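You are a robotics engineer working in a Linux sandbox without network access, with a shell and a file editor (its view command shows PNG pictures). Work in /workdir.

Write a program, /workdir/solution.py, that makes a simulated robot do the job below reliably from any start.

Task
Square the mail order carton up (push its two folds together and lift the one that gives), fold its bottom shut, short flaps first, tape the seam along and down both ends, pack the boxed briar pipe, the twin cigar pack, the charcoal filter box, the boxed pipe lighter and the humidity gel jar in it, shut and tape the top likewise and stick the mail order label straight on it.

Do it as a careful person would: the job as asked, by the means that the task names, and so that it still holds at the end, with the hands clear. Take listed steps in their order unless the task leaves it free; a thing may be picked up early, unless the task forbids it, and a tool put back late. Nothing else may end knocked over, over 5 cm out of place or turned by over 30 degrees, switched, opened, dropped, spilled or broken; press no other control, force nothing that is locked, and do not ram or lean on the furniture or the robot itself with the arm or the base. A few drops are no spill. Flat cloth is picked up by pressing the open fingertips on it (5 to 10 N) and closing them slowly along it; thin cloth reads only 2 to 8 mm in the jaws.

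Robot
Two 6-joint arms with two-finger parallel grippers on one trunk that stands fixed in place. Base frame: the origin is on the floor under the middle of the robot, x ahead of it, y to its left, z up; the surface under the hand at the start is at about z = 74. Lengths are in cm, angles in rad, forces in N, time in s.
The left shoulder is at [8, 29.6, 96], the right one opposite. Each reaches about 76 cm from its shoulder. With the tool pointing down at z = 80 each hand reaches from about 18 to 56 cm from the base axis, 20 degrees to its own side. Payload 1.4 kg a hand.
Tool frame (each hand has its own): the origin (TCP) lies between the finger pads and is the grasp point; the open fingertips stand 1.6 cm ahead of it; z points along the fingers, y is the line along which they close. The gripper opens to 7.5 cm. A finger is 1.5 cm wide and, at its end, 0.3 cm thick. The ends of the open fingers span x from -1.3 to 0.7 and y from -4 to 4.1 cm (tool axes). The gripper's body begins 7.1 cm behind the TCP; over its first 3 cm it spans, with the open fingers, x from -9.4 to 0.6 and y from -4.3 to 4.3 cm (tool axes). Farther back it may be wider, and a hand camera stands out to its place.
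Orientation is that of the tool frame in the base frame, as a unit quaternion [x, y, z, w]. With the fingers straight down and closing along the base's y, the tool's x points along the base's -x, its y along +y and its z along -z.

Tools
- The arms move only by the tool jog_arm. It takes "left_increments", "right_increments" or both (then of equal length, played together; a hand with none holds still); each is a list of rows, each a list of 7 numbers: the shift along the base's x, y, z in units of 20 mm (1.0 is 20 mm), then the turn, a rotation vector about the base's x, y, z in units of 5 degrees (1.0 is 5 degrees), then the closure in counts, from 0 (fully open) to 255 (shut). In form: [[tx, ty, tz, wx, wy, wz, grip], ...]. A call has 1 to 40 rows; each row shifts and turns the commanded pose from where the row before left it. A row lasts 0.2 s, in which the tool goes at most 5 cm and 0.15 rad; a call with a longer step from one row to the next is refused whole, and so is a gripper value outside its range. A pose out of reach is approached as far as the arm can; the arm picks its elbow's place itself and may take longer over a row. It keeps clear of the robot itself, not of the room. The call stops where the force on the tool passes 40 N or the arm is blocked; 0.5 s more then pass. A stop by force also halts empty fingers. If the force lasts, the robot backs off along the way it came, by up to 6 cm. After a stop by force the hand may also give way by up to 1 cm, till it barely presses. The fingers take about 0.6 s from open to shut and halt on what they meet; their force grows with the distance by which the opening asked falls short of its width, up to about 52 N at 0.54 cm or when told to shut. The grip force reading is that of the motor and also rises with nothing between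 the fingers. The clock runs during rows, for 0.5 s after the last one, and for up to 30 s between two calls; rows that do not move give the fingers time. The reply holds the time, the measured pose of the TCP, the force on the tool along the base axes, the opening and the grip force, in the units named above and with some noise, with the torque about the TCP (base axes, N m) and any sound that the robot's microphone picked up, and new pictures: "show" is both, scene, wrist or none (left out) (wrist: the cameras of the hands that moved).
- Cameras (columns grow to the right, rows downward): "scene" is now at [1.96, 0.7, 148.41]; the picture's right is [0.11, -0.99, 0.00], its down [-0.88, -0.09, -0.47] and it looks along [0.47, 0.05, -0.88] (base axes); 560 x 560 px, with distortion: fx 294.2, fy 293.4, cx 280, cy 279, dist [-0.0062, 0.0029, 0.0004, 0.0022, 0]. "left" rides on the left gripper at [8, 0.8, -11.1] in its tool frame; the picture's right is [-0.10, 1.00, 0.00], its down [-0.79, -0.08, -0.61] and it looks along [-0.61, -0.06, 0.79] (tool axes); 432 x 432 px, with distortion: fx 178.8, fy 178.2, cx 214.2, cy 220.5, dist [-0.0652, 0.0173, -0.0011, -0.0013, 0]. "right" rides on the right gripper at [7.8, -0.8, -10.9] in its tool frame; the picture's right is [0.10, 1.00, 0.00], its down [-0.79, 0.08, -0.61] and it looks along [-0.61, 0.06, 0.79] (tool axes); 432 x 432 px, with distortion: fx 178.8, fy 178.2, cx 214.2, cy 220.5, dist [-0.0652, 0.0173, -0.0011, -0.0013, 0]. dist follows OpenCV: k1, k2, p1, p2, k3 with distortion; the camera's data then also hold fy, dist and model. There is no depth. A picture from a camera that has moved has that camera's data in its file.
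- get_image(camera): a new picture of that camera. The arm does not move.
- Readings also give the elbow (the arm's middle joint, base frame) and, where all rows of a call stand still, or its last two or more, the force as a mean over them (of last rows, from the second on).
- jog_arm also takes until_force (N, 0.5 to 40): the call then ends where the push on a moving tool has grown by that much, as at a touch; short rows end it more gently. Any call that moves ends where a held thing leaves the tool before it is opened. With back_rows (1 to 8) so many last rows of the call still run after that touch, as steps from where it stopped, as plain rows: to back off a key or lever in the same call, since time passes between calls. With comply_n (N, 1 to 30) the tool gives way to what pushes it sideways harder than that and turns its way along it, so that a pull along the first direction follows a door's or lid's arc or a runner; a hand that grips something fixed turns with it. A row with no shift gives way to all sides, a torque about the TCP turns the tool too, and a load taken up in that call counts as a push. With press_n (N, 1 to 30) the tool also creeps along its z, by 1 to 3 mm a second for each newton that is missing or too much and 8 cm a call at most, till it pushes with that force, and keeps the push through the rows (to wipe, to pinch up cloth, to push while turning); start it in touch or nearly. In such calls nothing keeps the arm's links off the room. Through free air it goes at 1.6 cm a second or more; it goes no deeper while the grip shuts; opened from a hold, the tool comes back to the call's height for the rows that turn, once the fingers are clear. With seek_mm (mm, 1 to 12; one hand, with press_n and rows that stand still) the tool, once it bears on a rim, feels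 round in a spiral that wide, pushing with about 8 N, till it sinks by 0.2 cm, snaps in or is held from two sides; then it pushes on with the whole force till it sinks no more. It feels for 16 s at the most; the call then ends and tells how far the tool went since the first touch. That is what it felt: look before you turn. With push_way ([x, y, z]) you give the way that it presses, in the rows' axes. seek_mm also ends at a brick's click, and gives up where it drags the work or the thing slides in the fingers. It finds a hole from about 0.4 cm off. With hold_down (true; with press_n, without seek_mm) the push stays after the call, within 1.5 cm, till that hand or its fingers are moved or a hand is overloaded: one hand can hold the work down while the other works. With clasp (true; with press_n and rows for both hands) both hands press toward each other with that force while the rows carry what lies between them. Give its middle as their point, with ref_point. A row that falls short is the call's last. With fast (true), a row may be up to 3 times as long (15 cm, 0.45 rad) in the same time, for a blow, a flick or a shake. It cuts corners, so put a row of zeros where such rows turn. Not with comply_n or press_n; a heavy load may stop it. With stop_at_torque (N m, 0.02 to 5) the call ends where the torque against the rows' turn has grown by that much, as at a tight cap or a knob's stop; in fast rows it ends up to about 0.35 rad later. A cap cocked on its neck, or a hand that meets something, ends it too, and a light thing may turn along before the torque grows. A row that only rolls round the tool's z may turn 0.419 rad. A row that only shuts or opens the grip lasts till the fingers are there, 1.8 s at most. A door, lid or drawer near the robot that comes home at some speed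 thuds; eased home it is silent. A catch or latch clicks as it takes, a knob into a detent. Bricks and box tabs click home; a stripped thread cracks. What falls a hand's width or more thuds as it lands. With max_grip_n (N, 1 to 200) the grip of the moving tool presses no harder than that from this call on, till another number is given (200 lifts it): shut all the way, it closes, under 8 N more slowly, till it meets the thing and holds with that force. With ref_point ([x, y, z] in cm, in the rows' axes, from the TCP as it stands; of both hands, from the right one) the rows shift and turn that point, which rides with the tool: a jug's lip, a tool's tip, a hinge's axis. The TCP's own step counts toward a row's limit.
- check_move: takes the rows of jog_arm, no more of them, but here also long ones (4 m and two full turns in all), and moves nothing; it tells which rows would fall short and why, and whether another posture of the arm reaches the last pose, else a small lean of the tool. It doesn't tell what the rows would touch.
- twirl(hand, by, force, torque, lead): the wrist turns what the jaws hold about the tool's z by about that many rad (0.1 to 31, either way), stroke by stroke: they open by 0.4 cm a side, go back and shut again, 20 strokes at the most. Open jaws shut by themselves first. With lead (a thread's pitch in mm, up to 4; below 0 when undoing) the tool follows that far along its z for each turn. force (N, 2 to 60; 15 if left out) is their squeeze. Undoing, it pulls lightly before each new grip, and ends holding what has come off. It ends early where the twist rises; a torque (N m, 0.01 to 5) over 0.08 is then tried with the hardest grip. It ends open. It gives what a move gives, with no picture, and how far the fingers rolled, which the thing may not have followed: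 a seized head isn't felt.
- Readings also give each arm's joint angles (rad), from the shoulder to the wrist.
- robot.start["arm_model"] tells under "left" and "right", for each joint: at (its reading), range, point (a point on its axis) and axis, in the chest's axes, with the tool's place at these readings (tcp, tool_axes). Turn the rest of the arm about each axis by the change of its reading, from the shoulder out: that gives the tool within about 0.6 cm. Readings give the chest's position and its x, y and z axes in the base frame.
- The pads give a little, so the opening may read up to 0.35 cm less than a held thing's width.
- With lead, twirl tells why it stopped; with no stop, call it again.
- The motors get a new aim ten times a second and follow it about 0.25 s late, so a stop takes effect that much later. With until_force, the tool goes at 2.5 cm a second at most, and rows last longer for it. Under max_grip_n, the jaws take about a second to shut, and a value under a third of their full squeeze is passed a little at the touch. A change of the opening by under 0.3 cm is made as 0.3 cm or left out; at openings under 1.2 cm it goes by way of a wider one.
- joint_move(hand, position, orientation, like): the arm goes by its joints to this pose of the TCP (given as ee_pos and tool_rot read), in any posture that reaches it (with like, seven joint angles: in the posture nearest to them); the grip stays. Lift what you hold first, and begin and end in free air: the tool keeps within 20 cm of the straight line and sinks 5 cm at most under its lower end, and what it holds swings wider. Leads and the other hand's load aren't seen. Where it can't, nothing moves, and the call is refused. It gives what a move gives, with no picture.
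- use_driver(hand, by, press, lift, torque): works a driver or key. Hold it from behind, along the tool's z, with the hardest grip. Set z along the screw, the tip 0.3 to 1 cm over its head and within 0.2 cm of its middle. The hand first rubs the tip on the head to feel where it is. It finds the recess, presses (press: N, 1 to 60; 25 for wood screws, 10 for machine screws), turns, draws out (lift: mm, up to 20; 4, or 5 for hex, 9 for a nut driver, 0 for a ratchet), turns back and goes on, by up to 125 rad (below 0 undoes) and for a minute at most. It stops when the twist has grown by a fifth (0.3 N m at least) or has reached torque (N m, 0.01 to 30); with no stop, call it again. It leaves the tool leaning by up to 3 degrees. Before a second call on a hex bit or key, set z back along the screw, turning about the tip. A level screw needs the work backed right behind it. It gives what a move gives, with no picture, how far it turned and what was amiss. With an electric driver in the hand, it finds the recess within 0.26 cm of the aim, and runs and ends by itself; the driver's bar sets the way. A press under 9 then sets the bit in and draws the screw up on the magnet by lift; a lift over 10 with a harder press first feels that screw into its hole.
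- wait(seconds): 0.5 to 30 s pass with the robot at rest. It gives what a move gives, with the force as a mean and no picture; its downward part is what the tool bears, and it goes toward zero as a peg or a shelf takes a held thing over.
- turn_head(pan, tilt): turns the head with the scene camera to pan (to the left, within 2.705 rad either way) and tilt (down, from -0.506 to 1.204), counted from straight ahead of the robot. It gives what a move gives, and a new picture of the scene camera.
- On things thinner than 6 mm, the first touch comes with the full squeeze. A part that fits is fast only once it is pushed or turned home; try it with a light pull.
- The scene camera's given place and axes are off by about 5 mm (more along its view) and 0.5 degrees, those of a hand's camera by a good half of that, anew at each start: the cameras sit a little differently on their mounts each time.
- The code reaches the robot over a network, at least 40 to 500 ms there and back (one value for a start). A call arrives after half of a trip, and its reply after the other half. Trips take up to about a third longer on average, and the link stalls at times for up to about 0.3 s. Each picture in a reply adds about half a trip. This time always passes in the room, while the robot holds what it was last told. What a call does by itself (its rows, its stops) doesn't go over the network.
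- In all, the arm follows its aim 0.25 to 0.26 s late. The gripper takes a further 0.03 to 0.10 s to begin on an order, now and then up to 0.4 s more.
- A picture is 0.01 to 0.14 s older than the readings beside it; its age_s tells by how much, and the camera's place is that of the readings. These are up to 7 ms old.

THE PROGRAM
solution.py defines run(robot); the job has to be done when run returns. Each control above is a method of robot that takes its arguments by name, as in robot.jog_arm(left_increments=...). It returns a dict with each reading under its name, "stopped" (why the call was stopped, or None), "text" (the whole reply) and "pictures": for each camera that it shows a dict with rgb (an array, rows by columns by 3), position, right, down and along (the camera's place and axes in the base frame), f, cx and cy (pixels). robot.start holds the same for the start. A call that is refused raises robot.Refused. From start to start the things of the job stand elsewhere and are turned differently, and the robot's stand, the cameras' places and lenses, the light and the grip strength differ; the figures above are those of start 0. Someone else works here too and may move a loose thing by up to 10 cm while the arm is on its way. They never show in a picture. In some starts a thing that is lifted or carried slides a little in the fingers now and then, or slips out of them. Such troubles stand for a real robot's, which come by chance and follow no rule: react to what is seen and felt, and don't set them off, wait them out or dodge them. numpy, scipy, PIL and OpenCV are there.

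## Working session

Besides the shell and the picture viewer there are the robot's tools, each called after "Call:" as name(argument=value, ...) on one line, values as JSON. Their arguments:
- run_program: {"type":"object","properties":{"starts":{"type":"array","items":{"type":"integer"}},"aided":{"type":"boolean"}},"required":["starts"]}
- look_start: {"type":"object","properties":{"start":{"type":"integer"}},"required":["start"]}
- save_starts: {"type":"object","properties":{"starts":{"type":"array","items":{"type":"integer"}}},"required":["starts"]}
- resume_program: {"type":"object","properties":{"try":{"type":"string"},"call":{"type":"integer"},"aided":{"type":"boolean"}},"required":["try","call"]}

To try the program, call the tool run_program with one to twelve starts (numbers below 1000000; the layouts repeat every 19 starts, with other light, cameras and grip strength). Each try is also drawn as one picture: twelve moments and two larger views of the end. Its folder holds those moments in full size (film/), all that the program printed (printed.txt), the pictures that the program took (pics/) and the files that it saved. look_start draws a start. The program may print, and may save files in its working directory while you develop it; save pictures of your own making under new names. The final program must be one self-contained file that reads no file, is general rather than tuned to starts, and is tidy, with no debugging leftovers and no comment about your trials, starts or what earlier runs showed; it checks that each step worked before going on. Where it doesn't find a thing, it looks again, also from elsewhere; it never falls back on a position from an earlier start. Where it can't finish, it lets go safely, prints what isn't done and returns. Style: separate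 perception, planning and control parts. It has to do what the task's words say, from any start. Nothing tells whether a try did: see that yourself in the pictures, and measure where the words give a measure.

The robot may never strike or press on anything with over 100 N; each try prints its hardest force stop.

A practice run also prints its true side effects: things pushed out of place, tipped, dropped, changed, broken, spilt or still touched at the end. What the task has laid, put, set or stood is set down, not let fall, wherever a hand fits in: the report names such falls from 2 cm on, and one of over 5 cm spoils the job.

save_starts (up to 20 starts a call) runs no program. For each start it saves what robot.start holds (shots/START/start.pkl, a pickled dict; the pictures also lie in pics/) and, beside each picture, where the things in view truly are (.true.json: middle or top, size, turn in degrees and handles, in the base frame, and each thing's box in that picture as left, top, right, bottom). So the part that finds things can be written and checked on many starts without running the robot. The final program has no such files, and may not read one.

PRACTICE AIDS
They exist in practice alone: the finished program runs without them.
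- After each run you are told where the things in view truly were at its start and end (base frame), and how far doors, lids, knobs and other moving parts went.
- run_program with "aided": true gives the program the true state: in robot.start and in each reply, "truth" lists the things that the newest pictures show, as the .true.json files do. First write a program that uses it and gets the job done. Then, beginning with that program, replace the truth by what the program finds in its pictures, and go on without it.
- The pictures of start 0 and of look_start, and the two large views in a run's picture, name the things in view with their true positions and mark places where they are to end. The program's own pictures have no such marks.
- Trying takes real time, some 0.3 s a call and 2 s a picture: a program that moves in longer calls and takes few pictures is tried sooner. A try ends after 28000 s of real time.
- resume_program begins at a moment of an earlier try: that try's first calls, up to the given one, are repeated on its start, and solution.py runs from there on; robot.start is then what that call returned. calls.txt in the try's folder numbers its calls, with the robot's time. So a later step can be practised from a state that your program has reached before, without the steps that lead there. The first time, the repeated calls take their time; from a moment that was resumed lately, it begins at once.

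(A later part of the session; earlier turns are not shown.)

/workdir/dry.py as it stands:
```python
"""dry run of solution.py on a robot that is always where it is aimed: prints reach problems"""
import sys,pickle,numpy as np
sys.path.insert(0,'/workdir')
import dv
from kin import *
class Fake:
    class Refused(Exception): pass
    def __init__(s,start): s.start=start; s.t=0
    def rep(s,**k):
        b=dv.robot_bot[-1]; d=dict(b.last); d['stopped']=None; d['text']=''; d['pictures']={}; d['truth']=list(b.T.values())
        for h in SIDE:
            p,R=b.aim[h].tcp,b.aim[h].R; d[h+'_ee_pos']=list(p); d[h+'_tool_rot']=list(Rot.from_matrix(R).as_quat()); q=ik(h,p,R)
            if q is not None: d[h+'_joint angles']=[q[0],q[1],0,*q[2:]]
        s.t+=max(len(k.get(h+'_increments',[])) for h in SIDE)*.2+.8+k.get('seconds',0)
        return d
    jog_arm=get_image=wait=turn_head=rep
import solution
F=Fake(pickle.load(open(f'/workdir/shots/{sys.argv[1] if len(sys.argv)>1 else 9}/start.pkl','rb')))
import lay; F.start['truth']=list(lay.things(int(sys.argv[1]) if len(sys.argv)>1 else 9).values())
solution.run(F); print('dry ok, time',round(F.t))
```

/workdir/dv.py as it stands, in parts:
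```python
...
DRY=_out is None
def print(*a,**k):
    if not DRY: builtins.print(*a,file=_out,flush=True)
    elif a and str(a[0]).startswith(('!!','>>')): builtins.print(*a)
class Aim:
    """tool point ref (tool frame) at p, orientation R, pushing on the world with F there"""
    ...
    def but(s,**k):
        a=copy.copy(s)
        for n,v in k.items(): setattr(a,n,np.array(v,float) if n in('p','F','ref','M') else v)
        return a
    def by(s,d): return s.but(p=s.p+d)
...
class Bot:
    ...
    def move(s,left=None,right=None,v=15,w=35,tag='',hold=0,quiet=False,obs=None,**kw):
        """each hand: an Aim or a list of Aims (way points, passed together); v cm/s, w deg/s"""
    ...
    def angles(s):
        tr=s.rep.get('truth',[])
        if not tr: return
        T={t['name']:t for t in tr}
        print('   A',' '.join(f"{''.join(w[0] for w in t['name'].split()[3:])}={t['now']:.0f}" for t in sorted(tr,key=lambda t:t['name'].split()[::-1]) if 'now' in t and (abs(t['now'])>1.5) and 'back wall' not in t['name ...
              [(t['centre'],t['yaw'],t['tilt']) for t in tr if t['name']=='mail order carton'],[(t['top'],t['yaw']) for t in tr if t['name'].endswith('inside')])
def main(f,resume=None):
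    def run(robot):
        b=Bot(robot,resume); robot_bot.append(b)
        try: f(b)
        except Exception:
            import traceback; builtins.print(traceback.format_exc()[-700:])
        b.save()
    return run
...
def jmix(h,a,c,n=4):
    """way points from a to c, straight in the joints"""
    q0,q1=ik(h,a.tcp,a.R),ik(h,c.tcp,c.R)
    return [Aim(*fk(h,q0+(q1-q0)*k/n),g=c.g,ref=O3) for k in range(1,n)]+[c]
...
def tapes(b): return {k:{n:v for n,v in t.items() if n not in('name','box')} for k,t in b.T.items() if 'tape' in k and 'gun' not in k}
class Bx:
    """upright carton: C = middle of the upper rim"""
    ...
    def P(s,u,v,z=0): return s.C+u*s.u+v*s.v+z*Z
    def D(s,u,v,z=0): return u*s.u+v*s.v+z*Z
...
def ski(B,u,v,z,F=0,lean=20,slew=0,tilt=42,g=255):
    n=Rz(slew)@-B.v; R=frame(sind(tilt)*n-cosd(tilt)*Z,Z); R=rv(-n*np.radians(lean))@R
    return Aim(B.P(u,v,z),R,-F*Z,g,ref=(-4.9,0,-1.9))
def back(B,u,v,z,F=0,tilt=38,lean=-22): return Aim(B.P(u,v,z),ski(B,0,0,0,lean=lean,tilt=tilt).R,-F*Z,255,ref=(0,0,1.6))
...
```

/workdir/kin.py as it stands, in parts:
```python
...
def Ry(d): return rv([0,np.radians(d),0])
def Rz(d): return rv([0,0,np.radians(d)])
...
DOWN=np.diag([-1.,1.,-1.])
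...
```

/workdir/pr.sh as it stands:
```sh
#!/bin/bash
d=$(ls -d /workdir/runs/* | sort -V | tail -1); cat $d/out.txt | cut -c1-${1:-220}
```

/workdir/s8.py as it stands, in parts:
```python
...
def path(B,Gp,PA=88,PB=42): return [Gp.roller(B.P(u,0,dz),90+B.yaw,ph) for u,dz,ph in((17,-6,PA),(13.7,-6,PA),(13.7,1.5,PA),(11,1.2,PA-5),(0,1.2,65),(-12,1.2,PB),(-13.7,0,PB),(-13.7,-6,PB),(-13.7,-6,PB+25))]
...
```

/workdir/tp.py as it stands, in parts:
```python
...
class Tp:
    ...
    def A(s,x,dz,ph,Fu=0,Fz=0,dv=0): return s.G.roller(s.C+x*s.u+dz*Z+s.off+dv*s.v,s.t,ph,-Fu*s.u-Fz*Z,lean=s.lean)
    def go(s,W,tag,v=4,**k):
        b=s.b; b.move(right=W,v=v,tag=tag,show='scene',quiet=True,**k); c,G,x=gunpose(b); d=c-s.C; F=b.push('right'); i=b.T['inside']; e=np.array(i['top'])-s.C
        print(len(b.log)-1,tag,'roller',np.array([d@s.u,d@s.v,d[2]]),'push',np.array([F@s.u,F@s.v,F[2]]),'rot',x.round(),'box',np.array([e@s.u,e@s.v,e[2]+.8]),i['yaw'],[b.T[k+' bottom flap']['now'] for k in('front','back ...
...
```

```bash
cd /workdir; ls; ls runs | tail -5; ls runs/046_start9
```

```text
__pycache__
cam.py
dev.py
dry.py
dv.py
fitgun.py
fitk.py
hand.py
kin.py
kv.py
lay.py
mont.py
ov.py
pics
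pr.sh
runs
s2.py
s3.py
s4.py
s5.py
s6.py
s7.py
s8.py
s9.py
search1.py
shots
solution.py
start0
t1.py
tp.py
v
wr.py
042_start9
043_start9
044_start9
045_start9
046_start9
calls.txt
film
film.png
log.pkl
out.txt
pics
printed.txt
solution.py
```

```bash
cd /workdir; ./pr.sh 200; python3 mont.py last scene 4 1.25 170,90,500,360 -8:
```

```text
#105 off      t=294 r [ 43.3 -16.3 100.9] err [-0.  -0.1  0.3] r [0. 0. 0.] push [ 1. -0. -1.] w 0.0 
   A bbf=47 fbf=75 lbf=89 rbf=89 lw=90 rw=90 [([29.6, -13.0, 87.6], -82.0, 90)] [([38.2, -11.8, 92.1], -82.0)]
#107 turn     t=301 l [30.4 -5.8 97.8] err [-0.2 -0.3  0.4] r [ 0. -0. -1.] push [ 1. -1.  0.] w 0.26 
   A bbf=46 fbf=40 lbf=88 rbf=88 lw=89 [([37.9, -15.2, 87.7], -38.0, 90)] [([43.3, -8.4, 92.1], -38.0)]
#109 out      t=304 l [ 26.4  -2.8 104.8] err [-0.1 -0.3 -0.7] r [ 1.  0. -0.] push [-3.  6.  3.] w 3.06 
   A bbf=46 fbf=40 lbf=88 rbf=88 lw=89 [([37.9, -15.3, 87.6], -38.0, 90)] [([43.2, -8.4, 92.1], -38.0)]
#110 ski      t=309 l [ 37.6  -5.  101.4] err [-0.2 -0.2  0.7] r [-0. -1. -1.] push [ 1. -1. -0.] w 0.0 
   A bbf=46 fbf=40 lbf=88 rbf=88 lw=89 [([37.9, -15.3, 87.6], -38.0, 90)] [([43.2, -8.4, 92.1], -38.0)]
#111 press    t=311 l [37.6 -4.4 97.6] err [-0.2  0.3 -0.1] r [ 1.  1. -0.] push [ 1. -2. -6.] w 0.0 
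   A bbf=54 fbf=55 lbf=89 rbf=88 lw=89 [([37.4, -15.8, 87.6], -38.0, 90)] [([42.8, -8.9, 92.1], -38.0)]
#112 press    t=313 l [37.9 -3.8 94.1] err [-0.1  0.8 -1.6] r [4. 2. 1.] push [ -0.  -1. -10.] w 0.0 
   A bbf=79 fbf=80 lbf=89 rbf=89 ftf=7 lw=88 [([37.2, -16.1, 87.6], -38.0, 90)] [([42.5, -9.3, 92.1], -38.0)]
#113 press    t=315 l [37.8 -3.6 93.6] err [-0.2  0.9 -0.1] r [4. 1. 1.] push [  1.  -4. -21.] w 0.0 
   A bbf=80 fbf=80 lbf=89 rbf=89 ftf=6 lw=88 [([37.2, -16.0, 87.6], -38.0, 90)] [([42.6, -9.2, 92.1], -38.0)]
#114 press    t=316 l [37.8 -3.4 93. ] err [-0.2  1.  -0. ] r [5. 1. 1.] push [  0.  -5. -25.] w 0.0 
   A bbf=83 fbf=81 lbf=89 rbf=90 ftf=6 lw=88 [([37.3, -15.9, 87.6], -38.0, 90)] [([42.6, -9.1, 92.1], -38.0)]
#117 shut     t=323 r [ 26.4 -49.   76.6] err [ 0.3 -0.1  0.3] r [-0. -1.  0.] push [ 0. -0. -2.] w 2.18 
   gun [31.2, -48.3, 76.9] 28.0 0 [[23.8, -54.2, 76.9]] []
#124 shut     t=341 r [ 27.3 -53.   76.7] err [ 0.6 -0.4  0.4] r [-1. -1. -0.] push [-1.  0.  0.] w 2.18 
#126 ready    t=351 r [ 58.9 -20.8  91. ] err [-0.1 -0.1  0.1] r [ 1.  0. -0.] push [ 0.  0. -1.] w 2.18 
127 near roller [16.6 -0.9 -5.6] push [ 0.4 -0.3  0.1] rot [-2.  6. -1.] box [-0.  -0.8  0. ] -38.0 [81.8, 84.7] None None
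(676, 1648, 3)
```

View /workdir/v/a.png

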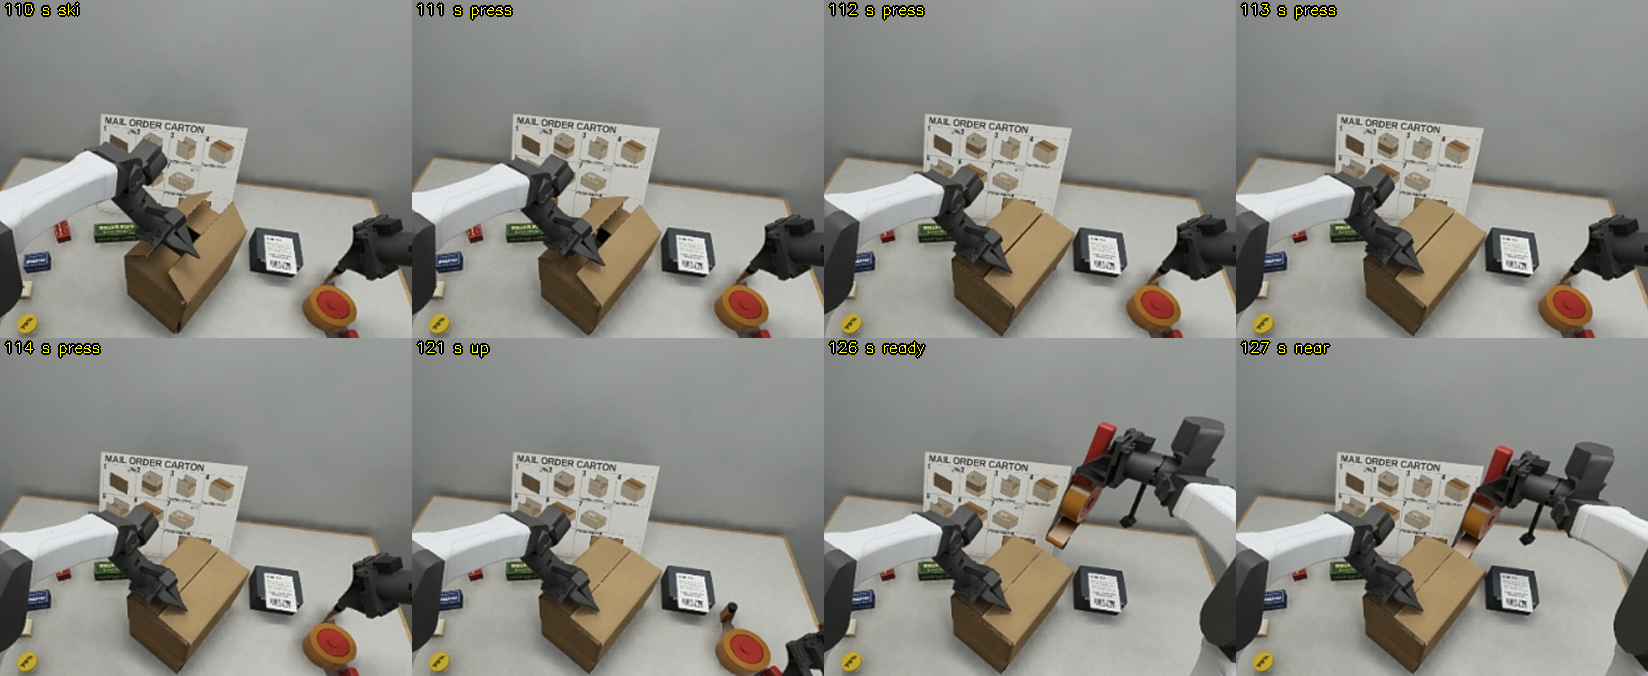

